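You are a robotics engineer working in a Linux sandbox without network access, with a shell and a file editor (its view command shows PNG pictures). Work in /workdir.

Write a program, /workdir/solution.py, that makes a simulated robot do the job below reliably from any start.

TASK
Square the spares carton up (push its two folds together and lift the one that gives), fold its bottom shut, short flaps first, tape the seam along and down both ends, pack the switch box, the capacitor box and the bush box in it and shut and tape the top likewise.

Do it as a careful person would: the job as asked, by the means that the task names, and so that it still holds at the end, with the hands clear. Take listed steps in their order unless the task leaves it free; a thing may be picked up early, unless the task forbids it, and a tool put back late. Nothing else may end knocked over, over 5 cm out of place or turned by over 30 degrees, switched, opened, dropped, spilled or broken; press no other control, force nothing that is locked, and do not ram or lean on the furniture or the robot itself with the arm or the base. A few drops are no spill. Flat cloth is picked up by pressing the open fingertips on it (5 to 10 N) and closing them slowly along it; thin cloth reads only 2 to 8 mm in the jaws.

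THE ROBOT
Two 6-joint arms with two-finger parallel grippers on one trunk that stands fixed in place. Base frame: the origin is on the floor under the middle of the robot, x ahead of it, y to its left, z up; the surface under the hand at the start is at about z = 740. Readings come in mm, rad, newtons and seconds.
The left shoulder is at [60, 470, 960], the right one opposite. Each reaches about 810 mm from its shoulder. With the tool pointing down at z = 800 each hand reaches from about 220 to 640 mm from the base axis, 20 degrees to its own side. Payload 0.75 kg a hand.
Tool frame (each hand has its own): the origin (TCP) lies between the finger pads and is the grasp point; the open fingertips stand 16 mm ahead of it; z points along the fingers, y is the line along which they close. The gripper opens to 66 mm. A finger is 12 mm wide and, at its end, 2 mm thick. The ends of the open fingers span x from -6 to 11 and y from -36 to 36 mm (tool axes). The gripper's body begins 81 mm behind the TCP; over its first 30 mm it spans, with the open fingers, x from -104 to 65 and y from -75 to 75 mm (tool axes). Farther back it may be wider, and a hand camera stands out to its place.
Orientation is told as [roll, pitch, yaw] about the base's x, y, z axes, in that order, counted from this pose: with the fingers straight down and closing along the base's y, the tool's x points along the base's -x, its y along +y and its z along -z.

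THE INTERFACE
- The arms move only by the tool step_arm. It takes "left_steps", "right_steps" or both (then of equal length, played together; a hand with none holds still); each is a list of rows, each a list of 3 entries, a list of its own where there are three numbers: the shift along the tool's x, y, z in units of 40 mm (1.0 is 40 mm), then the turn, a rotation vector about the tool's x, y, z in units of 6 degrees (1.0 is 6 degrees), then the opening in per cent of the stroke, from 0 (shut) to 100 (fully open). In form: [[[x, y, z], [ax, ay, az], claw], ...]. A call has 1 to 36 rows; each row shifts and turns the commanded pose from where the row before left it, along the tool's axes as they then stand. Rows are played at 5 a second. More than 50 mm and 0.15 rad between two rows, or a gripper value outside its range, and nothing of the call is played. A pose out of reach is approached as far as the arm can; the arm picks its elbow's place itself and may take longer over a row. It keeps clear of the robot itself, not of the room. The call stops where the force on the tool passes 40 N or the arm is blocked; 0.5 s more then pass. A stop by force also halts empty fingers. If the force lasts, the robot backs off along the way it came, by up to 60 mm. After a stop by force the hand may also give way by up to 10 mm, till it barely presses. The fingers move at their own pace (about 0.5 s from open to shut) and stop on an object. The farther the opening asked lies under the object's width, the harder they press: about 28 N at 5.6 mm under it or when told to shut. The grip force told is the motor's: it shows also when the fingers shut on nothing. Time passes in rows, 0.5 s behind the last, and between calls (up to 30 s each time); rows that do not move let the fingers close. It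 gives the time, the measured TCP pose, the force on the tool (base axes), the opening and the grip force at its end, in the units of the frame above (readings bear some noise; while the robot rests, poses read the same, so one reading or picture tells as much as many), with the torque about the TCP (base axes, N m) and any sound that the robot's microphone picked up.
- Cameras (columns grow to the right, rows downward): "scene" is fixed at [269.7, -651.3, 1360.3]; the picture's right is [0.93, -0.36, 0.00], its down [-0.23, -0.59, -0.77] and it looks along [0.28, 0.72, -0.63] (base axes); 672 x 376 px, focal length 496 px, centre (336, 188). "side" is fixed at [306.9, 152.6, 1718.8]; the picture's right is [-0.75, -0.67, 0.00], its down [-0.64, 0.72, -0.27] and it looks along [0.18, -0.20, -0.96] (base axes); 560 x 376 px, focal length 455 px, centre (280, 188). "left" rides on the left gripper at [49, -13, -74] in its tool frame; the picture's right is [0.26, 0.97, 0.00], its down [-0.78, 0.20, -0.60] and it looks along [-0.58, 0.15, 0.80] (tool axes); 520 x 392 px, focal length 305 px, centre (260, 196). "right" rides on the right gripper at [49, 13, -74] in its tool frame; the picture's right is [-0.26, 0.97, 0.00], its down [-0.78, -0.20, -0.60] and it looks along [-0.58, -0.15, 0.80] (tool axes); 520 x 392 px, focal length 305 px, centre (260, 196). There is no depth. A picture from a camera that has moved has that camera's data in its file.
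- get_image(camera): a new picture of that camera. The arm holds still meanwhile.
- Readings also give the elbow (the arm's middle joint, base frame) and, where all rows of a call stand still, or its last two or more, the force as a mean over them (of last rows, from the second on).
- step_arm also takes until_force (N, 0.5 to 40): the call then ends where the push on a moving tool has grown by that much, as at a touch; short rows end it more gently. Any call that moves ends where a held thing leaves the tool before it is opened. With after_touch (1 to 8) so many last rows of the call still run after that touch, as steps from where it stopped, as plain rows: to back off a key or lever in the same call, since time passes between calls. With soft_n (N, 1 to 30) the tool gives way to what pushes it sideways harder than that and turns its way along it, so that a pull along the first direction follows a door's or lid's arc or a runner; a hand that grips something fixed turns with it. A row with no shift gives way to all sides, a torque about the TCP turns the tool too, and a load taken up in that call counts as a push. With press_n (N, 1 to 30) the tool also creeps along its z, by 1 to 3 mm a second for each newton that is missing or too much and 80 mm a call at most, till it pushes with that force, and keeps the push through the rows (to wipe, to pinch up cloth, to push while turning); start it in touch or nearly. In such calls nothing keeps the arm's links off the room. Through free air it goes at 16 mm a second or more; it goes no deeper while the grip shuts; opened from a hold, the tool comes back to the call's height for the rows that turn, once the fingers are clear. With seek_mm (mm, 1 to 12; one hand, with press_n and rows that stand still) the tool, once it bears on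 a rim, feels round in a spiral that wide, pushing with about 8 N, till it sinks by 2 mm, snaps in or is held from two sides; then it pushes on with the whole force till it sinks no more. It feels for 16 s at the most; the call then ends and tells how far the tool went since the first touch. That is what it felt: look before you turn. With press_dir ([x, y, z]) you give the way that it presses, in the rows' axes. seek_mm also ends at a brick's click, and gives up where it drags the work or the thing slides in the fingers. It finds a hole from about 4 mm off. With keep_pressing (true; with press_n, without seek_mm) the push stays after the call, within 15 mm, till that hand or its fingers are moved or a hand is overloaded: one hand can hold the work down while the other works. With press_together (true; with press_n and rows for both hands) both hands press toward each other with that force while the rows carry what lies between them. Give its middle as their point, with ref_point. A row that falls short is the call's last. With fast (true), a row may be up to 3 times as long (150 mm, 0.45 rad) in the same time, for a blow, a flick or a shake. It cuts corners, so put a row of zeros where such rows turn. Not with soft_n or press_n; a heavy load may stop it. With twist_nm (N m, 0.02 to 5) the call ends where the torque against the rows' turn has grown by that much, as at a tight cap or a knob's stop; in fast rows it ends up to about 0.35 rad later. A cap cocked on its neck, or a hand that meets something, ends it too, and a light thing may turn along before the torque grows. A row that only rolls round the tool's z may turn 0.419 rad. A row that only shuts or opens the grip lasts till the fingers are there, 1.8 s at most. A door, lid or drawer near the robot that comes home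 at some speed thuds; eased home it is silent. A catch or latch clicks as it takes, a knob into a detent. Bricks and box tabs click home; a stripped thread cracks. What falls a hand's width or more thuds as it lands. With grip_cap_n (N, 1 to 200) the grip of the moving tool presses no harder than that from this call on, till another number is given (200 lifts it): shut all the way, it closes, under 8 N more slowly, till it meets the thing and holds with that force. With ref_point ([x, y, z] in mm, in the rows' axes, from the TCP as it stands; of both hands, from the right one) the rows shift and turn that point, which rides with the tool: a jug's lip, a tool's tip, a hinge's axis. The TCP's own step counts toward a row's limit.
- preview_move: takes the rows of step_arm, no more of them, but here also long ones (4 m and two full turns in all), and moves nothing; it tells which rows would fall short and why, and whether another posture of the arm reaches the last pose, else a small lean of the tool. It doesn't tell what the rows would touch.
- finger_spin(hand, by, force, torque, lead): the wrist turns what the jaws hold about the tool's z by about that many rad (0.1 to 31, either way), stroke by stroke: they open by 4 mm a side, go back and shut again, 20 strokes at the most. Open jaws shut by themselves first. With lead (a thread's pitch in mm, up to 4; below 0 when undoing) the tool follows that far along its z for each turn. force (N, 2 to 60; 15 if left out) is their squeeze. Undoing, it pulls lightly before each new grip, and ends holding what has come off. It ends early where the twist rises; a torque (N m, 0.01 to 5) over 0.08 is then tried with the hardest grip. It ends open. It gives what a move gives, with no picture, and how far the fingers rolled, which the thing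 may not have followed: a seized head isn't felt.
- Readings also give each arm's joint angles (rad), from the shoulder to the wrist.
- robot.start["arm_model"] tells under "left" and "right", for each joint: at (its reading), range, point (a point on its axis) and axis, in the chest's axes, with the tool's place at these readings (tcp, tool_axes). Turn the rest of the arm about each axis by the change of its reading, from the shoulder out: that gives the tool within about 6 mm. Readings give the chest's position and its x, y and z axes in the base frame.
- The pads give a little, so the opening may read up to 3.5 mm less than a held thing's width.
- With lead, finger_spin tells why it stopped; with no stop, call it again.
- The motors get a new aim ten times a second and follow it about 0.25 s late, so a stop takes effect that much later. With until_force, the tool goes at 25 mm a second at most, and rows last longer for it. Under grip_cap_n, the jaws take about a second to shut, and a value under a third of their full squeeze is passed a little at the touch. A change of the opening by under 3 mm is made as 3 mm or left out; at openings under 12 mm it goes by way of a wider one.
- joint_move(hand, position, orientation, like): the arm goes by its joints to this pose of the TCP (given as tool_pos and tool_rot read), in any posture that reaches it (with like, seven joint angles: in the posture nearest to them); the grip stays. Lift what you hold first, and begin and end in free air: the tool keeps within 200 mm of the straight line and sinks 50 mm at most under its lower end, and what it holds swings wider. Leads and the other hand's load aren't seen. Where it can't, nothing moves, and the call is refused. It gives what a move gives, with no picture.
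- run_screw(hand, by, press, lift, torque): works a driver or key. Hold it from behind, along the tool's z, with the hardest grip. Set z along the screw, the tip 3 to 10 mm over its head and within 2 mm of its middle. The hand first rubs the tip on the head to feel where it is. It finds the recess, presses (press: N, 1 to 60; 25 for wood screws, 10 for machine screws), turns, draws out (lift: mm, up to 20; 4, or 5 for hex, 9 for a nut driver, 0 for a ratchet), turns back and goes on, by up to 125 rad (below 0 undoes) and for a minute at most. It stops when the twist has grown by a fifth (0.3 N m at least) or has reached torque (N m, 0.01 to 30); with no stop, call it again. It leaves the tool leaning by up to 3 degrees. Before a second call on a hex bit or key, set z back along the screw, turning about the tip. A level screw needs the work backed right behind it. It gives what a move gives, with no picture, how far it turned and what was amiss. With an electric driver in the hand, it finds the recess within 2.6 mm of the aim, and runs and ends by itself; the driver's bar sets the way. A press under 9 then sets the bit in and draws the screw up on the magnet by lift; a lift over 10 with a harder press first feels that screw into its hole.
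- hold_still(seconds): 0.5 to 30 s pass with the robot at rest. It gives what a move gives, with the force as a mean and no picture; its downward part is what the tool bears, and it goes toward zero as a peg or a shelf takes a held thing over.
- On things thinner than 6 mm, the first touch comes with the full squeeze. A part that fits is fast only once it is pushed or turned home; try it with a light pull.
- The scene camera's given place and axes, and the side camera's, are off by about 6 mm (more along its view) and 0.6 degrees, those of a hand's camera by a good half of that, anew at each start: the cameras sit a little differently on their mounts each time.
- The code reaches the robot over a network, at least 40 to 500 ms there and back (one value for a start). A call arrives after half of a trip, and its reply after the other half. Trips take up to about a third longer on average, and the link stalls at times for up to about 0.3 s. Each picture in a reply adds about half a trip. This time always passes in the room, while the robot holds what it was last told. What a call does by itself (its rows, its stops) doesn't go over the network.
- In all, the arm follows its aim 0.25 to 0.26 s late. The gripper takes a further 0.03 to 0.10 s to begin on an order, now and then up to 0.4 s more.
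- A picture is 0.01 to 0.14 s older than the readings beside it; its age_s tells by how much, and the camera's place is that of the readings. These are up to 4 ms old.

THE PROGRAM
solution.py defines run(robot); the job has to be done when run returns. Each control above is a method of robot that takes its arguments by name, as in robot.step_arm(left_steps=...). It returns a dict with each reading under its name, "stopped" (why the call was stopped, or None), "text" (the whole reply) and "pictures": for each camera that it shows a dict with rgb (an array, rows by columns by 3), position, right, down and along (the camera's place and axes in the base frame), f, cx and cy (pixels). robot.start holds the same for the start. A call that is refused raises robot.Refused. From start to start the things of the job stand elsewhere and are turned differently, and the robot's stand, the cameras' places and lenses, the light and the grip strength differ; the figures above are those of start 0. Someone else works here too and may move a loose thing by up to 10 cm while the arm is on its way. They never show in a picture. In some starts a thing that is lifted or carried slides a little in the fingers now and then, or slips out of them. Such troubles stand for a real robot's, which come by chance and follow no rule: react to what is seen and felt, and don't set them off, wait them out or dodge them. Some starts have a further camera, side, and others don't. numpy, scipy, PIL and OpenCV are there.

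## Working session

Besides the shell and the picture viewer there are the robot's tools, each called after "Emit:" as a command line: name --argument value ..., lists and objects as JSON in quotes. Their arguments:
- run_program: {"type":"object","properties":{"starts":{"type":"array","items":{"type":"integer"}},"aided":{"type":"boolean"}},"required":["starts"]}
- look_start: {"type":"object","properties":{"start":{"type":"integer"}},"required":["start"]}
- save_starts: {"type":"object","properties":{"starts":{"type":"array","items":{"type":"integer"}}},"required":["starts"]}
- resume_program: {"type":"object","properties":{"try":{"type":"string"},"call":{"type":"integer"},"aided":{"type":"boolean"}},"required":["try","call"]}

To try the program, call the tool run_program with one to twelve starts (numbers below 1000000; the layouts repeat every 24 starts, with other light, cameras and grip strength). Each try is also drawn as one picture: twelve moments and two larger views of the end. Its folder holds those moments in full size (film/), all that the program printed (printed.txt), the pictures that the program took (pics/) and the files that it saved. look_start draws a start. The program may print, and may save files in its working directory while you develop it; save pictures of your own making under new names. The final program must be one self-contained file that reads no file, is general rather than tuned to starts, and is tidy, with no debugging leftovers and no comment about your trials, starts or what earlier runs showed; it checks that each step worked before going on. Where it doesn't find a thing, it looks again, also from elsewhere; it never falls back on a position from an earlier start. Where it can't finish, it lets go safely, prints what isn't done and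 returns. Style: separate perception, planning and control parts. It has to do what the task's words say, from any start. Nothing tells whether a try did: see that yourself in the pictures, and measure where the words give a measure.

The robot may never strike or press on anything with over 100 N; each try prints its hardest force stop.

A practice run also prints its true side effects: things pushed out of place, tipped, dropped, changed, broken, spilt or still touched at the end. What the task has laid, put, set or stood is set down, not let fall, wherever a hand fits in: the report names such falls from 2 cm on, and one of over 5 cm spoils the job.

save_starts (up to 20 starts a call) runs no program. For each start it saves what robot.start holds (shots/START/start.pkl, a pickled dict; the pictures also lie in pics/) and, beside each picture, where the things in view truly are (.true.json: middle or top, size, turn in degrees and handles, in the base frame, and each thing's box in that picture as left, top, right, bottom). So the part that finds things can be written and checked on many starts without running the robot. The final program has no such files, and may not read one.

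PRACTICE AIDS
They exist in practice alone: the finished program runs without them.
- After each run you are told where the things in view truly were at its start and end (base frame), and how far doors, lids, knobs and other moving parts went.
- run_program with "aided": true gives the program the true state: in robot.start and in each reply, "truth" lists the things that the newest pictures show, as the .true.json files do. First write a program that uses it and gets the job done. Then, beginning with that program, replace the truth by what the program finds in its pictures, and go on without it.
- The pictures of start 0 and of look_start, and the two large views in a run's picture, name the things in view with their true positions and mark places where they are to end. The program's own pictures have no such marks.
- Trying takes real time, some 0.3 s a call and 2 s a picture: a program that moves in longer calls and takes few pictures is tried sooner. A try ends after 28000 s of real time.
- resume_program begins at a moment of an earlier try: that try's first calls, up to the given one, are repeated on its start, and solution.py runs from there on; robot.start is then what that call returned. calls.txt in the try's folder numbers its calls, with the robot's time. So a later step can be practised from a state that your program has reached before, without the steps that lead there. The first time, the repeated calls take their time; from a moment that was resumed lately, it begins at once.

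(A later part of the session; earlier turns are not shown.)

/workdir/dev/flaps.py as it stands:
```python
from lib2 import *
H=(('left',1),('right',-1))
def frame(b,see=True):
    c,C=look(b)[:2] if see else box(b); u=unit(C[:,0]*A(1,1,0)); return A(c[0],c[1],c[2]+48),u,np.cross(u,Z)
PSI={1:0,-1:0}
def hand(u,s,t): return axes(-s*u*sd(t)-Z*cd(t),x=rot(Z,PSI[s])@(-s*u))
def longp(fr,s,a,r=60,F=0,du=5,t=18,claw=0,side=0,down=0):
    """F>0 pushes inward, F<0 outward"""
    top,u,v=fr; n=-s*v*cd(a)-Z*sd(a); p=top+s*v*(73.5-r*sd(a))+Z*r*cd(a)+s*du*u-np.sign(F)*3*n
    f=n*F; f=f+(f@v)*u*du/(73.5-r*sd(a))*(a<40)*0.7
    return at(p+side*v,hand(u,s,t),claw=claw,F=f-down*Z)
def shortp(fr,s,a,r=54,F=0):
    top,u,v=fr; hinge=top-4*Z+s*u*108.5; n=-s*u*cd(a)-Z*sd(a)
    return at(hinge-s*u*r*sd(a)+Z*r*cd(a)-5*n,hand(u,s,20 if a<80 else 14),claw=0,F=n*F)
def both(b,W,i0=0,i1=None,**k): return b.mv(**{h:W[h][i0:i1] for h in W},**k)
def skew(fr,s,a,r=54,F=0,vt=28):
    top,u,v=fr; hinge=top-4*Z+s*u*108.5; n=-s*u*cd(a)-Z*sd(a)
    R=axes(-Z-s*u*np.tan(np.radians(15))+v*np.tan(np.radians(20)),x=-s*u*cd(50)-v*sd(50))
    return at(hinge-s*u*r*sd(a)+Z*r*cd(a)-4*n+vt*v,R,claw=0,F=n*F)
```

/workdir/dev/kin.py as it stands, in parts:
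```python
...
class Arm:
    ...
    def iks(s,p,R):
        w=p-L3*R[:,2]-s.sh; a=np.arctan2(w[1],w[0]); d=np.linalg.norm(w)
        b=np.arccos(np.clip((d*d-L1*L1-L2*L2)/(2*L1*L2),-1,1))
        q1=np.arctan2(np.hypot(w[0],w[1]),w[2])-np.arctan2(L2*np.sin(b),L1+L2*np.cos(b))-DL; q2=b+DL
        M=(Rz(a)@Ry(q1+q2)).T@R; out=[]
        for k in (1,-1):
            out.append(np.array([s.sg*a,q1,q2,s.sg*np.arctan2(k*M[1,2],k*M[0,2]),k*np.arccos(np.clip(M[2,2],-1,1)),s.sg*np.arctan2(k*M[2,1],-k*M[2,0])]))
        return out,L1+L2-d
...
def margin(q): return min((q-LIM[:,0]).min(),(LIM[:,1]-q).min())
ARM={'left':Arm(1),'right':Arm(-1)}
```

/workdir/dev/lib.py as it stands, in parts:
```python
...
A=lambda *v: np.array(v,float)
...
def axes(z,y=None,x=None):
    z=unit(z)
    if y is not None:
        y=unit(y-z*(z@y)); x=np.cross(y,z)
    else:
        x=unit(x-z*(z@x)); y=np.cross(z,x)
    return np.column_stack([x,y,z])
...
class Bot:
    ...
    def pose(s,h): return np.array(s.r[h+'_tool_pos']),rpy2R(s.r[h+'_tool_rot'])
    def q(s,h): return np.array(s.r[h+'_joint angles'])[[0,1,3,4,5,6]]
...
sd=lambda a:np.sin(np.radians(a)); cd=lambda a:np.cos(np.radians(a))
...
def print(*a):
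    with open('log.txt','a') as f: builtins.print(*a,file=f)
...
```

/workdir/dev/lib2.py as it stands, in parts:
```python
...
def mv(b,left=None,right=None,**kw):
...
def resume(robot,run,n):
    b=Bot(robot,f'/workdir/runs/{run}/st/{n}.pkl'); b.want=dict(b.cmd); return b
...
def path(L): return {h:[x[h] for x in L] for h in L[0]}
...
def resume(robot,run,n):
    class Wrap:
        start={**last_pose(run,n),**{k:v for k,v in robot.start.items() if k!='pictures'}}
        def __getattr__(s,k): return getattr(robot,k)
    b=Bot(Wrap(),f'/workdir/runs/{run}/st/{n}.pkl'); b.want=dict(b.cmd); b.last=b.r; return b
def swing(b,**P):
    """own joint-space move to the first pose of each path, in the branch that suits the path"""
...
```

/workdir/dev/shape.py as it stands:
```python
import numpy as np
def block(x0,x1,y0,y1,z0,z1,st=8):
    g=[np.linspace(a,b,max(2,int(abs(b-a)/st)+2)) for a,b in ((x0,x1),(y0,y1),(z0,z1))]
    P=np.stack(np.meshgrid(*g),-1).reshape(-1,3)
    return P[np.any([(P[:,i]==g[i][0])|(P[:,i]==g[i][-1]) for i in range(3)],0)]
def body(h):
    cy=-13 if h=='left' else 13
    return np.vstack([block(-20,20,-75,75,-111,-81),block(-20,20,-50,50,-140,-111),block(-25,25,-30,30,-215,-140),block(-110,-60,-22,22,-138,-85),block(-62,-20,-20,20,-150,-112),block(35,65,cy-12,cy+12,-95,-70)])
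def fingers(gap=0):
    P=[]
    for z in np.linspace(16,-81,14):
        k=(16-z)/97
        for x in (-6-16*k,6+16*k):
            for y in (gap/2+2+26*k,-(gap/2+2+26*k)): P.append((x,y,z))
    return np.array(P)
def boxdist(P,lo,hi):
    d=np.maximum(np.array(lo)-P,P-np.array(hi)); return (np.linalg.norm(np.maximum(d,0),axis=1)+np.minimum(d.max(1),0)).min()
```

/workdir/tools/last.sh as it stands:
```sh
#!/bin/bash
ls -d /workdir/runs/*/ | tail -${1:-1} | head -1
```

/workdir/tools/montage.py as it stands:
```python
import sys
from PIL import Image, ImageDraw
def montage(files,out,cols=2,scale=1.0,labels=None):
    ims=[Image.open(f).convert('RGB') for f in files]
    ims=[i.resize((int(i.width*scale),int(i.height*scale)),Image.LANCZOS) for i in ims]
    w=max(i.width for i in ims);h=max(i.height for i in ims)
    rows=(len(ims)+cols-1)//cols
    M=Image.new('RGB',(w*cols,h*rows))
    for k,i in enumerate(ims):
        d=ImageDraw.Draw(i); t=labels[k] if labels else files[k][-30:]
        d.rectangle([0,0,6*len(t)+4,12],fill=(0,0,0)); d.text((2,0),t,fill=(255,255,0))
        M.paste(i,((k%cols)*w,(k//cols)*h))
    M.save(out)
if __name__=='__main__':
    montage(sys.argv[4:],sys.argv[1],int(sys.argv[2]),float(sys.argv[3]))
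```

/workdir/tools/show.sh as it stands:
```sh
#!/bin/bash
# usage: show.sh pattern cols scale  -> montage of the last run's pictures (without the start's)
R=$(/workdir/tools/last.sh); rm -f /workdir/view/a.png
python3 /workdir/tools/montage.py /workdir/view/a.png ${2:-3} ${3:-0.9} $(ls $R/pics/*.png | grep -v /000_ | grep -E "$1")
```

Emit:
resume_program --try "029_start22" --call 94 --aided true

```text
start 22: the program ran to its end; ended at 272 s after 12 calls; force stops 0; side effects: spares carton back bottom is still touched; spares carton front bottom is still touched; picture: runs/030_start22/film.png
truly, at the start (base frame, mm): spares carton middle [452.0, 30.0, 742.0], turned -90.0 degrees; switch box middle [537.0, 285.0, 762.0], turned -87.0 degrees; spares carton inside top [410.0, 30.0, 818.0], turned -90.0 degrees; capacitor box middle [367.0, 285.0, 761.0], turned -93.0 degrees; bush box middle [452.0, 285.0, 759.0], turned -90.0 degrees; spares tray middle [452.0, 285.0, 746.0], turned -90.0 degrees; spares carton back bottom flap middle [366.0, -120.0, 751.0], turned to 0.0 degrees (shut 90.0, open 0.0); spares carton front bottom flap middle [366.0, 30.0, 742.0], turned to 0.0 degrees (shut 90.0, open 0.0); spares carton left bottom flap middle [370.0, 65.0, 748.0], turned to 0.0 degrees (shut 90.0, open 0.0); spares carton back wall middle [452.0, -120.0, 751.0], turned to 178.0 degrees (shut 90.0, open 0.0); spares carton left wall middle [452.0, 65.0, 748.0], turned to 2.0 degrees (shut 90.0, open 0.0); spares carton back top flap middle [539.0, -120.0, 751.0], turned to 0.0 degrees (shut 90.0, open 0.0); spares carton front top flap middle [539.0, 30.0, 742.0], turned to 0.0 degrees (shut 90.0, open 0.0); spares carton left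 top flap middle [535.0, 65.0, 748.0], turned to 0.0 degrees (shut 90.0, open 0.0); leaflet middle [742.0, -45.0, 873.0], turned -90.0 degrees; red tape gun middle [472.0, -375.0, 769.0], turned 0.0 degrees
truly, at the end (base frame, mm): spares carton middle [317.0, -23.0, 864.0], turned -82.0 degrees; switch box middle [537.0, 285.0, 762.0], turned -87.0 degrees; spares carton inside top [393.0, -12.0, 906.0], turned -82.0 degrees; capacitor box middle [367.0, 285.0, 761.0], turned -93.0 degrees; bush box middle [452.0, 285.0, 759.0], turned -90.0 degrees; spares carton front bottom flap middle [325.0, -22.0, 949.0], turned to 11.6 degrees (shut 90.0, open 0.0); spares carton back bottom flap middle [462.0, -2.0, 949.0], turned to 11.6 degrees (shut 90.0, open 0.0); spares carton left bottom flap middle [383.0, 62.0, 918.0], turned to 75.5 degrees (shut 90.0, open 0.0); spares carton back wall middle [469.0, -1.0, 864.0], turned to 90.1 degrees (shut 90.0, open 0.0); spares carton right bottom flap middle [404.0, -86.0, 917.0], turned to 76.4 degrees (shut 90.0, open 0.0); spares carton left wall middle [378.0, 99.0, 864.0], turned to 89.9 degrees (shut 90.0, open 0.0); spares carton back top flap middle [469.0, -1.0, 778.0], turned to 0.8 degrees (shut 90.0, open 0.0); spares carton left top flap middle [378.0, 99.0, 781.0], turned to -0.2 degrees (shut 90.0, open 0.0); spares carton right top flap middle [409.0, -123.0, 781.0], turned to 0.2 degrees (shut 90.0, open 0.0); leaflet middle [742.0, -45.0, 873.0], turned -90.0 degrees; spares tray middle [452.0, 285.0, 746.0], turned -90.0 degrees
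truly, parts that move: spares carton back bottom flap turns from 90 (shut) to 0 (open) degrees: 0 at the start, 0 to 11.6 on the way, 11.6 at the end; spares carton front bottom flap turns from 90 (shut) to 0 (open) degrees: 0 at the start, 0 to 11.6 on the way, 11.6 at the end; spares carton left bottom flap turns from 90 (shut) to 0 (open) degrees: 0 at the start, 0 to 132.3 on the way, 75.5 at the end; spares carton back wall turns from 90 (shut) to 0 (open) degrees: 178 at the start, 88.3 to 178 on the way, 90.1 at the end; spares carton left wall turns from 90 (shut) to 0 (open) degrees: 2 at the start, 2 to 91.7 on the way, 89.9 at the end; spares carton back top flap turns from 90 (shut) to 0 (open) degrees: 0 at the start, 0 to 1.9 on the way, 0.8 at the end; spares carton front top flap turns from 90 (shut) to 0 (open) degrees: 0 at the start, 0 to 4.3 on the way, 4.3 at the end; spares carton left top flap turns from 90 (shut) to 0 (open) degrees: 0 at the start, -0.2 to 0 on the way, -0.2 at the end
```

```bash
cd /workdir; cat $(tools/last.sh)/log.txt | cut -c1-200; tools/show.sh '.' 3 1.0
```

```text
Q swing left [ 0.9  0.4  1.2 -0.1  1.1  1.6] [0.8 0.7 0.6 0.3 1.4 2.3] margin 0.2
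Q swing right [ 0.9  0.2  1.4 -0.1  1.1  1.6] [1.1 0.2 1.5 0.2 1.  2.6] margin 0.47
#97 |l [ 477    2 1037] e[-2 -1  4] F[-5  4 -1] |r [ 284   -6 1027] e[ 3  1 -6] F[2 1 0] || [304, -29, 864] y-92 t90 w89.3 B[1 0 73 76] T[4 1 -0 0]
#98 |l [479   1 980] e[ 0 -2 -7] F[ 5 -5  2] |r [283  -6 993] e[2 0 6] F[0 1 1] || [304, -29, 864] y-92 t90 w89.3 B[1 0 73 76] T[4 1 -0 0]
#99 |l [464   7 981] e[ 8  3 -7] F[ 9 -4  2] |r [300  -8 988] e[-4 -1  0] F[-6 -4  0] || [304, -28, 864] y-90 t90 w89.5 B[8 9 73 76] T[4 1 -0 0]
#101 |l [462  13 984] e[17  8 -4] F[15 -2  3] |r [306  -7 988] e[-9  1  0] F[-14  -7   4] || [308, -28, 864] y-88 t90 w89.7 B[9 10 73 76] T[4 1 -0 0]
#102 |l [463  20 984] e[28 16 -1] F[16  3  2] |r [309  -4 987] e[-16   3   2] F[-17 -10   8] || [311, -26, 864] y-85 t90 w89.7 B[10 11 74 76] T[4 1 -0 0]
#103 |l [465  32 985] e[44 27  6] F[24  0 10] |r [315   0 987] e[-25   7   9] F[-22 -14  14] || [317, -23, 864] y-82 t90 w89.8 B[10 11 74 76] T[4 1 -0 0]
#106 |l [464  32 984] e[44 27  6] F[21  1 10] |r [317   0 987] e[-23   8   8] F[-19  -9  14] || [317, -23, 864] y-82 t90 w89.9 B[12 12 76 76] T[4 1 -0 0]
```

View /workdir/view/a.png

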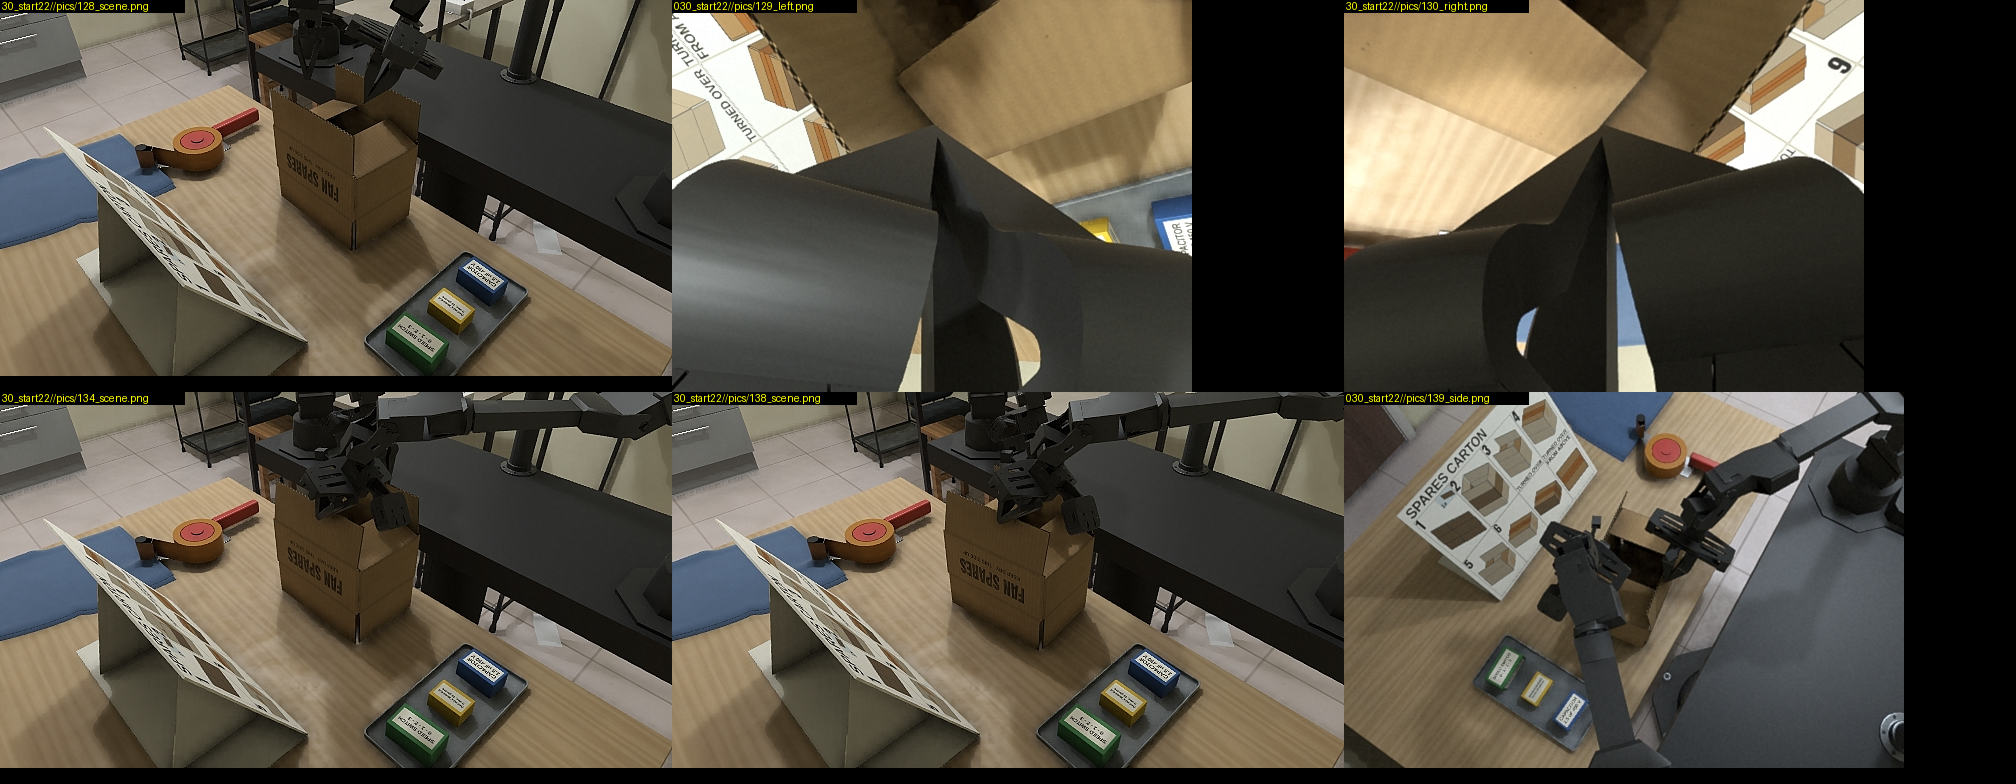

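```bash
cd /workdir
cat > dev/geo.py <<'EOF'
from lib2 import *
from shape import body,boxdist
from scipy.optimize import differential_evolution as DE
BODY={h:body(h) for h in ('left','right')}
def finger(sign,w):
    k=np.linspace(0,1,17); P=[]
    for kk in k:
        for x in (-6-12*kk,1,8+14*kk):
            for y in (w/2,w/2+2+24*min(kk*1.5,1)): P.append((x,sign*y,16-97*kk))
    return np.array(P)
def plates(fr,ang,walls=True):
    """(origin, axes, lo, hi) of flaps; ang=(far,near,left,right)"""
    top,u,v=fr; out={}
    for name,a,o,n,e,half,L in (('far',ang[0],top+73.5*v,v,u,107,74),('near',ang[1],top-73.5*v,-v,u,107,74),('left',ang[2],top+108.5*u-4*Z,u,v,69,71),('right',ang[3],top-108.5*u-4*Z,-u,v,69,71)):
        r=Z*cd(a)-n*sd(a); out[name]=(o,np.column_stack([e,r,np.cross(e,r)]),(-half,0,-1.5),(half,L,1.5))
        if walls: out[name+' wall']=(o,np.column_stack([e,Z,np.cross(e,Z)]),(-half,-92,-1.5),(half,0,1.5))
    return out
def dist(P,pl): return boxdist((P-pl[0])@pl[1],pl[2],pl[3])
def clear(P,pls,skip=()): return min(dist(P,pl) for k,pl in pls.items() if k not in skip)
def place(P,p,R): return P@R.T+p
def att(u,v,lu,lv,psi): return axes(-Z-u*np.tan(np.radians(lu))-v*np.tan(np.radians(lv)),x=u*cd(psi)+v*sd(psi))
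def reach(h,p,R):
    qs,room=ARM[h].iks(p,R); return min(room/3,max(min(margin(q),abs(q[4])-0.1) for q in qs)*60)
EOF
cat > /tmp/o.py <<'EOF'
import sys; sys.path.insert(0,'/workdir/dev')
from geo import *
import builtins
fr=(A(380,-30,912),Y,X); top,u,v=fr
def contact_angle(P):
    d=P-top; vv=73.5-d@v; z=d[:,2]; r=np.hypot(vv,z); ok=(r<74)&(abs(d@u)<105)&(z>0)
    if not ok.any(): return -90,0
    a=np.degrees(np.arctan2(vv,z)); i=np.argmin(np.where(ok,-a,999)); return a[i],r[i]
def score(x,say=False):
    lu,lv,psi,w,ua,va,lu2,lv2,w2,va2=x; ms={}
    for i,(l1,l2,ww,vv) in enumerate(((lu,lv,w,va),(lu2,lv2,w2,va2))):
        R=att(u,v,l1,l2,psi); sb=np.sign(R[:,1]@v); tipA=top+ua*u+vv*v-2.5*Z
        p=tipA-R@A(1,-sb*(ww/2+1),16); FA,FB=place(finger(-sb,ww),p,R),place(finger(sb,ww),p,R); B=place(BODY['right'],p,R)
        a,r=contact_angle(FB); pls=plates(fr,(max(a,0),0,90,90))
        ms[f'body{i}']=clear(B,pls); ms[f'A{i}']=clear(FA,pls,('right','right wall')); ms[f'reach{i}']=reach('right',p,R); ms[f'edge{i}']=69-vv
        ms[f'inner{i}']=-((B-top)@u).max()+25
        if i==0: ms['Bfree']=dist(FB,plates(fr,(0,0,90,90))['far'])*(1 if a<0 else -1)+6
        else: ms['a']=(a-25); ms['r']=(r-15); ms['Bu']=105-abs((FB[0]-top)@u); ms['Bz']=FB[0][2]-912-8
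    ms['slide']=25-abs(va-va2)*0.5
    if say: builtins.print(np.round(x),{k:round(float(m)) for k,m in ms.items()})
    m=np.array(list(ms.values())); return -m.min()-0.02*np.minimum(m,30).mean()
for seed,psi in ((0,(-60,60)),(1,(-60,60)),(2,(-5,5))):
    r=DE(score,[(-45,10),(-45,10),psi,(20,66),(-70,-55),(0,55),(-45,10),(-50,10),(20,66),(-10,55)],seed=seed,maxiter=35,popsize=8,polish=False); score(r.x,True)
EOF
cd /tmp; time python3 o.py
```

```text
[-20.  -0. -32.  63. -64.  38. -44. -25.  40.  25.] {'body0': 14, 'A0': 24, 'reach0': 27, 'edge0': 31, 'inner0': 38, 'Bfree': 13, 'body1': 29, 'A1': 15, 'reach1': 16, 'edge1': 44, 'inner1': 86, 'a': 20, 'r': 23, 'Bu': 53, 'Bz': 15, 'slide': 19}
[-11.   1. -31.  60. -58.  41. -36. -25.  45.  21.] {'body0': 17, 'A0': 20, 'reach0': 17, 'edge0': 28, 'inner0': 17, 'Bfree': 17, 'body1': 17, 'A1': 17, 'reach1': 17, 'edge1': 48, 'inner1': 65, 'a': 17, 'r': 22, 'Bu': 60, 'Bz': 16, 'slide': 15}
[-13.  -5.  -4.  65. -70.  23. -43. -27.  55.   3.] {'body0': 18, 'A0': 47, 'reach0': 32, 'edge0': 46, 'inner0': 48, 'Bfree': 13, 'body1': 13, 'A1': 17, 'reach1': 13, 'edge1': 66, 'inner1': 98, 'a': 17, 'r': 14, 'Bu': 33, 'Bz': 13, 'slide': 15}
real	0m32.101s
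user	0m32.086s
sys	0m0.096s
```

```bash
cd /workdir; cat >> dev/flaps.py <<'EOF'
from geo import att
def tipat(p,R,w,side,F=(0,0,0)):
    """tip of the finger on the given side (a direction) at p, jaws w mm open"""
    sg=np.sign(R[:,1]@side); return (p-R@A(1,sg*(w/2+1),16),R,w/0.66,F)
def onshort(fr,s,a,r,vt,F=0):
    top,u,v=fr; n=-s*u*cd(a)-Z*sd(a); return top-4*Z+s*u*(108.5-r*sd(a))+Z*r*cd(a)-4*n+vt*v,n*F
def onlong(fr,s,a,r,du,F=0):
    top,u,v=fr; n=-s*v*cd(a)-Z*sd(a); return top+s*v*(73.5-r*sd(a))+Z*r*cd(a)+du*u-2*n,n*F
def preclose(b,fr):
    top,u,v=fr; W={'left':[],'right':[]}
    RR=att(u,v,-15,0,-31); RL=att(u,v,18,-8,200)
    for a,r,F in [(-15,112,0),(-25,62,0),(0,56,2)]+[(a,52,4) for a in range(15,91,15)]+[(94,50,5)]:
        p,f=onshort(fr,-1,a,r,36,F); W['right'].append(tipat(p,RR,58,-v,f))
        p,f=onshort(fr,1,a,r,20,F); W['left'].append(at(p,RL,claw=0,F=f))
    b.swing(**W); both(b,W,1,2); both(b,W,2,mm=10,hold=1); b.pic('scene','side')
    S=[]
    for k in (0.33,0.66,1):
        p,f=onshort(fr,-1,92,50,36-10*k,5); S.append(tipat(p,att(u,v,-15-25*k,-27*k,-31),58-12*k,-v,f-3*k*v))
    b.mv(right=S,mm=10,deg=4,hold=1); b.pic('scene')
    S=[]
    for a,r,k in ((45,42,1),(50,60,0.8),(65,60,0.5),(80,60,0.2),(92,58,0)):
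        p,f=onlong(fr,1,a,r,-30,2+a/20); S.append(tipat(p,att(u,v,-15-25*k,10-37*k,-31),46,v,f))
    b.mv(right=S[:2],mm=10,deg=4,hold=1)
    p,f=onshort(fr,1,30,110,0); b.mv(left=at(p,RL,claw=0),hold=1)
    b.mv(right=S[2:],mm=10,deg=4,hold=1); b.pic('scene')
    p,f=onlong(fr,1,92,52,-30,8); b.mv(right=tipat(p,S[-1][1],0,v,f),hold=3)
    S=[at(*onlong(fr,-1,a,r,45)[:1],RL,claw=0,F=onlong(fr,-1,a,r,45,F)[1]) for a,r,F in [(-5,112,0),(-15,105,0),(-22,64,0),(0,62,2)]+[(a,60,3+a/25) for a in range(15,91,15)]+[(92,58,8)]]
    b.mv(left=S[:3]); b.mv(left=S[3:],mm=10,hold=1); b.pic('scene')
    b.mv(**{h:(b.pose(h)[0]+80*Z,b.want[h][1]) for h,s in H},mm=15,hold=1)
EOF
cat > solution.py <<'EOF'
import sys; sys.path.insert(0,'/workdir/dev')
from flaps import *
def run(robot):
    b=resume(robot,'024_start22',82)
    preclose(b,frame(b)); frame(b)
EOF
python3 tools/dry.py 024_start22 82
```

```text
Q swing left [0.9 0.5 0.9 0.  1.8 0.9] [0.7 0.2 1.4 0.2 1.2 1.9] margin 0.71
Q swing right [0.8 0.4 1.1 0.  1.7 0.8] [0.6 0.3 1.2 0.2 1.4 1.6] margin 0.63
#85 #86 #87 #90 #92 #93 #94 #96 #97 #98 #100 
```

```bash
cd /workdir; sed -i "s/onshort(fr,-1,a,r,36,F); W\['right'\].append(tipat(p,RR,58/onshort(fr,-1,a,r,38,F); W['right'].append(tipat(p,RR,64/; s/36-10\*k,5); S.append(tipat(p,att(u,v,-15-25\*k,-27\*k,-31),58-12\*k/38-12*k,5); S.append(tipat(p,att(u,v,-15-25*k,-27*k,-31),64-18*k/" dev/flaps.py; python3 tools/dry.py 024_start22 82
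```

```text
Q swing left [0.9 0.5 0.9 0.  1.8 0.9] [0.7 0.2 1.4 0.2 1.2 1.9] margin 0.71
Q swing right [0.8 0.4 1.1 0.  1.7 0.8] [0.6 0.4 1.2 0.2 1.4 1.6] margin 0.61
#85 #86 #87 #90 #92 #93 #94 #96 #97 #98 #100 
```

Emit:
resume_program --try "024_start22" --call 82 --aided true

```text
start 22: the program ran to its end; ended at 270 s after 20 calls; force stops 0; side effects: spares carton back is still touched; spares carton left bottom is still touched; spares carton back bottom is still touched; spares carton right bottom is still touched; picture: runs/031_start22/film.png
truly, at the start (base frame, mm): spares carton middle [452.0, 30.0, 742.0], turned -90.0 degrees; switch box middle [537.0, 285.0, 762.0], turned -87.0 degrees; spares carton inside top [410.0, 30.0, 818.0], turned -90.0 degrees; capacitor box middle [367.0, 285.0, 761.0], turned -93.0 degrees; bush box middle [452.0, 285.0, 759.0], turned -90.0 degrees; spares tray middle [452.0, 285.0, 746.0], turned -90.0 degrees; spares carton back bottom flap middle [366.0, -120.0, 751.0], turned to 0.0 degrees (shut 90.0, open 0.0); spares carton front bottom flap middle [366.0, 30.0, 742.0], turned to 0.0 degrees (shut 90.0, open 0.0); spares carton left bottom flap middle [370.0, 65.0, 748.0], turned to 0.0 degrees (shut 90.0, open 0.0); spares carton back wall middle [452.0, -120.0, 751.0], turned to 178.0 degrees (shut 90.0, open 0.0); spares carton left wall middle [452.0, 65.0, 748.0], turned to 2.0 degrees (shut 90.0, open 0.0); spares carton back top flap middle [539.0, -120.0, 751.0], turned to 0.0 degrees (shut 90.0, open 0.0); spares carton front top flap middle [539.0, 30.0, 742.0], turned to 0.0 degrees (shut 90.0, open 0.0); spares carton left top flap middle [535.0, 65.0, 748.0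], turned to 0.0 degrees (shut 90.0, open 0.0); leaflet middle [742.0, -45.0, 873.0], turned -90.0 degrees; red tape gun middle [472.0, -375.0, 769.0], turned 0.0 degrees
truly, at the end (base frame, mm): spares carton middle [252.0, -102.0, 934.0], turned -65.0 degrees; switch box middle [537.0, 285.0, 762.0], turned -87.0 degrees; spares carton inside top [325.0, -67.0, 970.0], turned -65.0 degrees; capacitor box middle [367.0, 285.0, 761.0], turned -93.0 degrees; bush box middle [452.0, 285.0, 759.0], turned -90.0 degrees; spares carton back bottom flap middle [400.0, -39.0, 1007.0], turned to 0.1 degrees (shut 90.0, open 0.0); spares carton left bottom flap middle [294.0, -1.0, 985.0], turned to 68.7 degrees (shut 90.0, open 0.0); spares carton back wall middle [394.0, -43.0, 921.0], turned to 92.6 degrees (shut 90.0, open 0.0); spares carton right bottom flap middle [359.0, -136.0, 972.0], turned to 90.1 degrees (shut 90.0, open 0.0); spares carton left wall middle [276.0, 29.0, 926.0], turned to 87.4 degrees (shut 90.0, open 0.0); spares carton front bottom flap middle [259.0, -97.0, 1020.0], turned to 0.3 degrees (shut 90.0, open 0.0); spares carton back top flap middle [387.0, -47.0, 835.0], turned to 1.3 degrees (shut 90.0, open 0.0); spares carton right top flap middle [364.0, -177.0, 847.0], turned to 0.2 degrees (shut 90.0, open 0.0); spares carton left top flap middle [270.0, 25.0, 844.0], turned to -0.3 degrees (shut 90.0, open 0.0); spares carton front top flap middle [249.0, -104.0, 848.0], turned to 4.4 degrees (shut 90.0, open 0.0); leaflet middle [742.0, -45.0, 873.0], turned -90.0 degrees
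truly, parts that move: spares carton back bottom flap turns from 90 (shut) to 0 (open) degrees: 0 at the start, 0 to 22.3 on the way, 0.1 at the end; spares carton front bottom flap turns from 90 (shut) to 0 (open) degrees: 0 at the start, 0 to 1.2 on the way, 0.3 at the end; spares carton left bottom flap turns from 90 (shut) to 0 (open) degrees: 0 at the start, 0 to 86.3 on the way, 68.7 at the end; spares carton back wall turns from 90 (shut) to 0 (open) degrees: 178 at the start, 88.1 to 178 on the way, 92.6 at the end; spares carton left wall turns from 90 (shut) to 0 (open) degrees: 2 at the start, 2 to 91.9 on the way, 87.4 at the end; spares carton back top flap turns from 90 (shut) to 0 (open) degrees: 0 at the start, -1.5 to 8.2 on the way, 1.3 at the end; spares carton front top flap turns from 90 (shut) to 0 (open) degrees: 0 at the start, 0 to 11.8 on the way, 4.4 at the end; spares carton left top flap turns from 90 (shut) to 0 (open) degrees: 0 at the start, -0.9 to 0 on the way, -0.3 at the end
```

```bash
cd /workdir; cat $(tools/last.sh)/log.txt | cut -c1-200; tools/show.sh 'scene' 3 0.9
```

```text
   box [380.1 -26.  864. ] yaw -1.3 w [   0.    0. -100.]
Q swing left [0.9 0.5 0.9 0.  1.8 0.9] [0.7 0.2 1.4 0.2 1.2 1.9] margin 0.71
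Q swing right [0.8 0.4 1.1 0.  1.7 0.8] [0.6 0.4 1.2 0.2 1.4 1.6] margin 0.61
#85 |l [ 401  117 1025] e[ 0 -3 -5] F[ 3 -3  0] |r [ 444 -154 1028] e[ 0  3 -6] F[ 2  2 -1] || [303, -26, 864] y-92 t90 w91.7 B[1 0 1 1] T[3 0 -0 0]
#86 |l [403 116 984] e[2 0 7] F[0 0 2] |r [ 445 -153  986] e[1 1 3] F[0 0 0] || [303, -26, 864] y-92 t90 w91.7 B[1 0 1 1] T[3 0 -0 0]
#87 |l [405  41 928] e[5 4 4] F[-1  0  5] |r [450 -79 932] e[ 5 -5  4] F[ 1 -1  4] || [308, -29, 864] y-91 t90 w89.8 B[1 0 84 92] T[3 3 -0 0]
#90 |r [420 -86 937] e[5 0 0] F[8 3 6] || [288, -30, 863] y-94 t89 w87.5 B[1 22 85 96] T[12 -1 -0 0]
#92 |r [394 -84 941] e[  8  -8 -10] F[ 4 -2  0] || [267, -18, 863] y-103 t90 w91.9 B[1 14 86 91] T[9 -1 -0 0]
#93 |l [ 380   37 1009] e[  1   2 -11] F[ 0  0 -2] || [252, -2, 864] y-101 t90 w87.5 B[1 10 62 90] T[6 -2 -0 0]
#94 |r [378 -74 929] e[ 1 -1  1] F[-3 -3  6] || [240, -14, 871] y-101 t93 w90.0 B[1 3 49 91] T[5 -0 -0 0]
#96 |r [400 -64 922] e[-3 -2 -5] F[-4 -3  3] || [235, -86, 892] y-69 t102 w87.4 B[1 7 49 91] T[4 8 -1 0]
#97 |l [280  24 992] e[ 0 -2  6] F[0 0 0] || [235, -86, 892] y-69 t102 w87.4 B[1 7 49 91] T[4 8 -1 0]
#98 |l [356  17 931] e[-7 -7  4] F[-2 -3  7] || [241, -85, 900] y-70 t107 w87.4 B[0 8 80 91] T[4 8 -1 0]
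#100 |l [ 349   13 1002] e[-7 -4 -9] F[-2 -2  0] |r [412 -70 986] e[  5  -3 -13] F[ 2  1 -3] || [252, -100, 934] y-65 t95 w87.4 B[0 0 69 90] T[4 1 -0 0]
   box [323.1 -72.3 927.5] yaw 24.1 w [ -7.   -4.7 -99.6]
```

View /workdir/view/a.png

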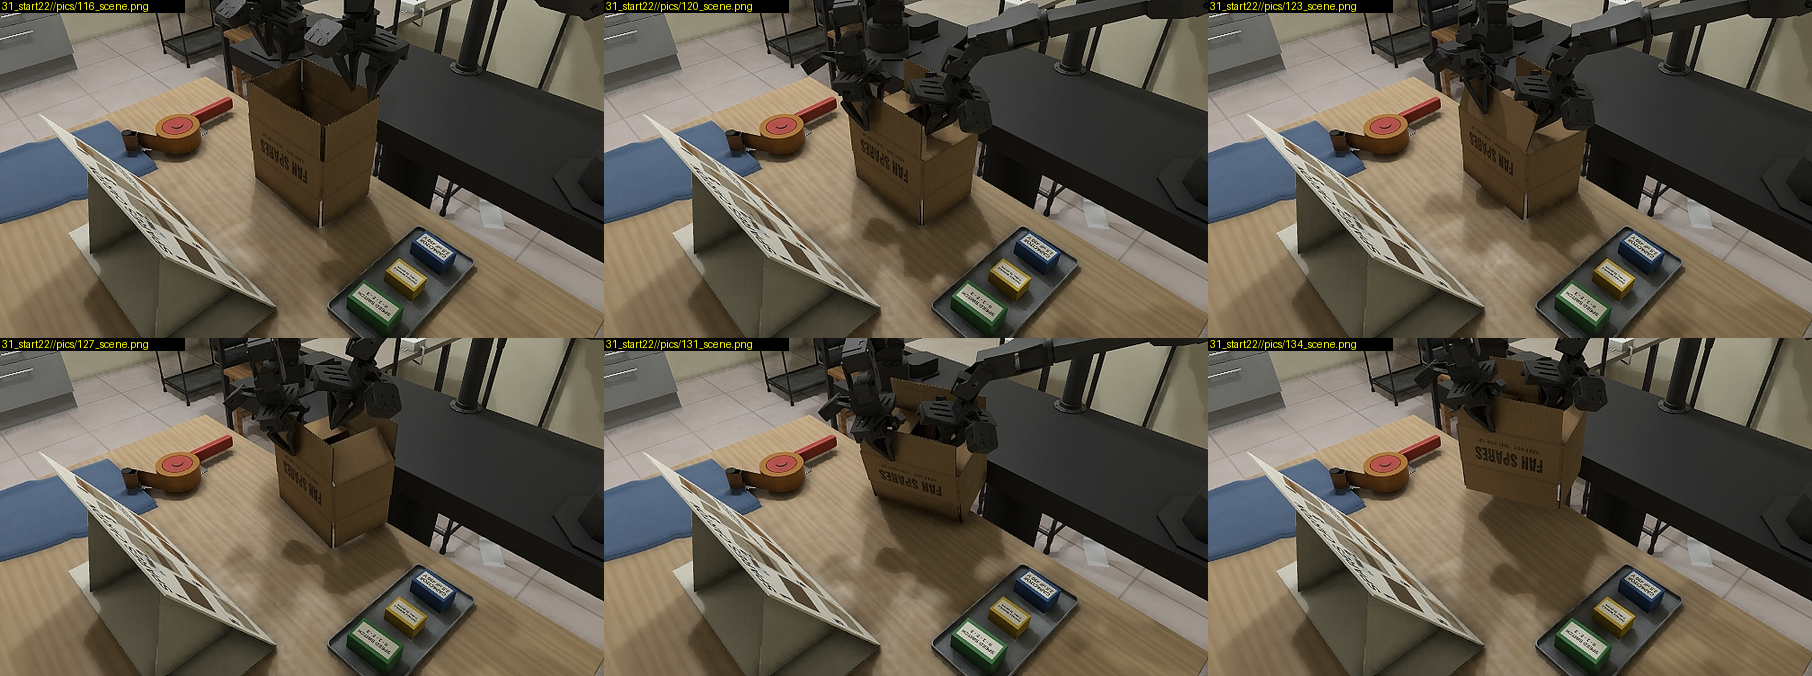

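```bash
cd /workdir; cat > /tmp/o.py <<'EOF'
import sys; sys.path.insert(0,'/workdir/dev')
from geo import *
import builtins
fr=(A(380,-30,912),Y,X); top,u,v=fr
def contact_angle(P):
    d=P-top; vv=73.5-d@v; z=d[:,2]; r=np.hypot(vv,z); ok=(r<74)&(abs(d@u)<105)&(z>0)
    if not ok.any(): return -90,0
    a=np.degrees(np.arctan2(vv,z)); i=np.argmin(np.where(ok,-a,999)); return a[i],r[i]
def score(x,say=False):
    lu,lv,psi,w,va,lu2,lv2,w2,psi2=x; ms={}
    for i,(l1,l2,ww,ps) in enumerate(((lu,lv,w,psi),((lu+lu2)/2,(lv+lv2)/2,(w+w2)/2,(psi+psi2)/2),(lu2,lv2,w2,psi2))):
        R=att(u,v,l1,l2,ps); sb=np.sign(R[:,1]@v); tipA=top-78*u+va*v-14*Z
        p=tipA-R@A(1,-sb*(ww/2+1),16); FA,FB=place(finger(-sb,ww),p,R),place(finger(sb,ww),p,R); B=place(BODY['right'],p,R)
        a,r=contact_angle(FB); pls=plates(fr,(max(a,0),0,110,110))
        ms[f'body{i}']=clear(B,pls); ms[f'A{i}']=min(clear(FA,pls,('right','right wall')),dist(FA[30:],pls['right wall'])+12); ms[f'reach{i}']=reach('right',p,R); ms[f'edge']=69-va
        if i==0: ms['Bfree']=dist(FB,plates(fr,(0,0,90,90))['far'])*(1 if a<0 else -1)+2
        if i>0: ms[f'Bwall{i}']=dist(FB,pls['far wall'])+3; ms[f'Bu{i}']=105-abs((FB[0]-top)@u)
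        if i==2: ms['a']=(a-25); ms['r']=(r-28)
    if say: builtins.print(np.round(x),{k:round(float(m)) for k,m in ms.items()})
    m=np.array(list(ms.values())); return -m.min()-0.05*np.minimum(m,30).mean()
for seed in (0,1):
    r=DE(score,[(-45,-10),(-45,10),(-60,20),(30,66),(10,55),(-50,-10),(-55,0),(20,66),(-70,20)],seed=seed,maxiter=50,popsize=8,polish=False); score(r.x,True)
EOF
cd /tmp; time python3 o.py
```

```text
[-44.   6.   9.  58.  44. -24. -40.  52. -56.] {'body0': 17, 'A0': 17, 'reach0': 43, 'edge': 25, 'Bfree': 30, 'body1': 16, 'A1': 17, 'reach1': 29, 'Bwall1': 21, 'Bu1': 41, 'body2': 16, 'A2': 17, 'reach2': 19, 'Bwall2': 23, 'Bu2': 56, 'a': 17, 'r': 41}
[-43.   2.  14.  65.  44. -24. -39.  42. -46.] {'body0': 21, 'A0': 17, 'reach0': 44, 'edge': 25, 'Bfree': 36, 'body1': 17, 'A1': 17, 'reach1': 27, 'Bwall1': 22, 'Bu1': 35, 'body2': 17, 'A2': 16, 'reach2': 17, 'Bwall2': 18, 'Bu2': 45, 'a': 18, 'r': 43}
real	0m38.735s
user	0m38.726s
sys	0m0.088s
```

```bash
cd /workdir; cat >> dev/flaps.py <<'EOF'
def preclose(b,fr):
    top,u,v=fr; W={'left':[],'right':[]}
    RR=att(u,v,-36,0,0); RL=att(u,v,36,0,180)
    for a,r,F in [(-15,105,0),(-28,58,0),(0,50,2),(20,48,3),(40,46,4),(60,42,5),(80,36,7),(100,32,9),(115,30,11)]:
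        p,f=onshort(fr,-1,a,r,42,F); W['right'].append(tipat(p,RR,60,-v,f))
        p,f=onshort(fr,1,a,r,-15,F); W['left'].append(at(p,RL,claw=0,F=f))
    b.swing(**W); both(b,W,1,2); both(b,W,2,mm=10,hold=1); b.pic('scene')
    p,f=onshort(fr,-1,115,30,42,11)
    S=[tipat(p,att(u,v,-36+11*k,-40*k,-50*k),60-15*k,-v,f+v*k) for k in (0.25,0.5,0.75,1)]
    b.mv(right=S,mm=10,deg=4,hold=1); b.pic('scene')
    R=S[-1][1]; tb=S[-1][0]+R@A(1,np.sign(R[:,1]@v)*23.5,16)-top; print('Q tipB',tb@u,tb@v,tb[2])
    S=[]
    for a,r,k in ((45,58,1),(55,60,0.8),(68,60,0.5),(80,60,0.2),(92,58,0)):
        p,f=onlong(fr,1,a,r,-50,1+a/20); S.append(tipat(p,att(u,v,-25,8-48*k,-50*k),45,v,f))
    b.mv(right=S[:2],mm=10,deg=4,hold=1)
    b.mv(right=S[2:],mm=10,deg=4,hold=1); b.pic('scene')
    p,f=onshort(fr,1,60,100,-15); b.mv(left=at(p,RL,claw=0),hold=1)
    p,f=onlong(fr,1,92,48,-50,10); b.mv(right=tipat(p,S[-1][1],0,v,f),hold=3)
    RL=att(u,v,25,0,180)
    S=[at(onlong(fr,-1,a,r,25)[0],RL,claw=0,F=onlong(fr,-1,a,r,25,F)[1]) for a,r,F in [(10,112,0),(-15,105,0),(-22,64,0),(0,62,2)]+[(a,60,2+a/25) for a in range(15,91,15)]+[(92,58,8)]]
    b.mv(left=S[:3]); b.mv(left=S[3:],mm=10,hold=1); b.pic('scene')
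    b.mv(**{h:(b.pose(h)[0]+80*Z,b.want[h][1]) for h,s in H},mm=15,hold=1)
EOF
python3 tools/dry.py 024_start22 82
```

```text
Q swing left [0.9 0.5 0.9 0.  1.8 0.9] [0.6 0.1 1.7 0.6 1.  2. ] margin 0.59
Q swing right [0.8 0.4 1.1 0.  1.7 0.8] [0.4 0.2 1.5 0.6 1.2 1.8] margin 0.73
#85 #86 #87 #89 Q tipB -52.81306234691623 64.49393764080669 18.321755180959713
#91 #92 #94 #95 #96 #97 #99 
```

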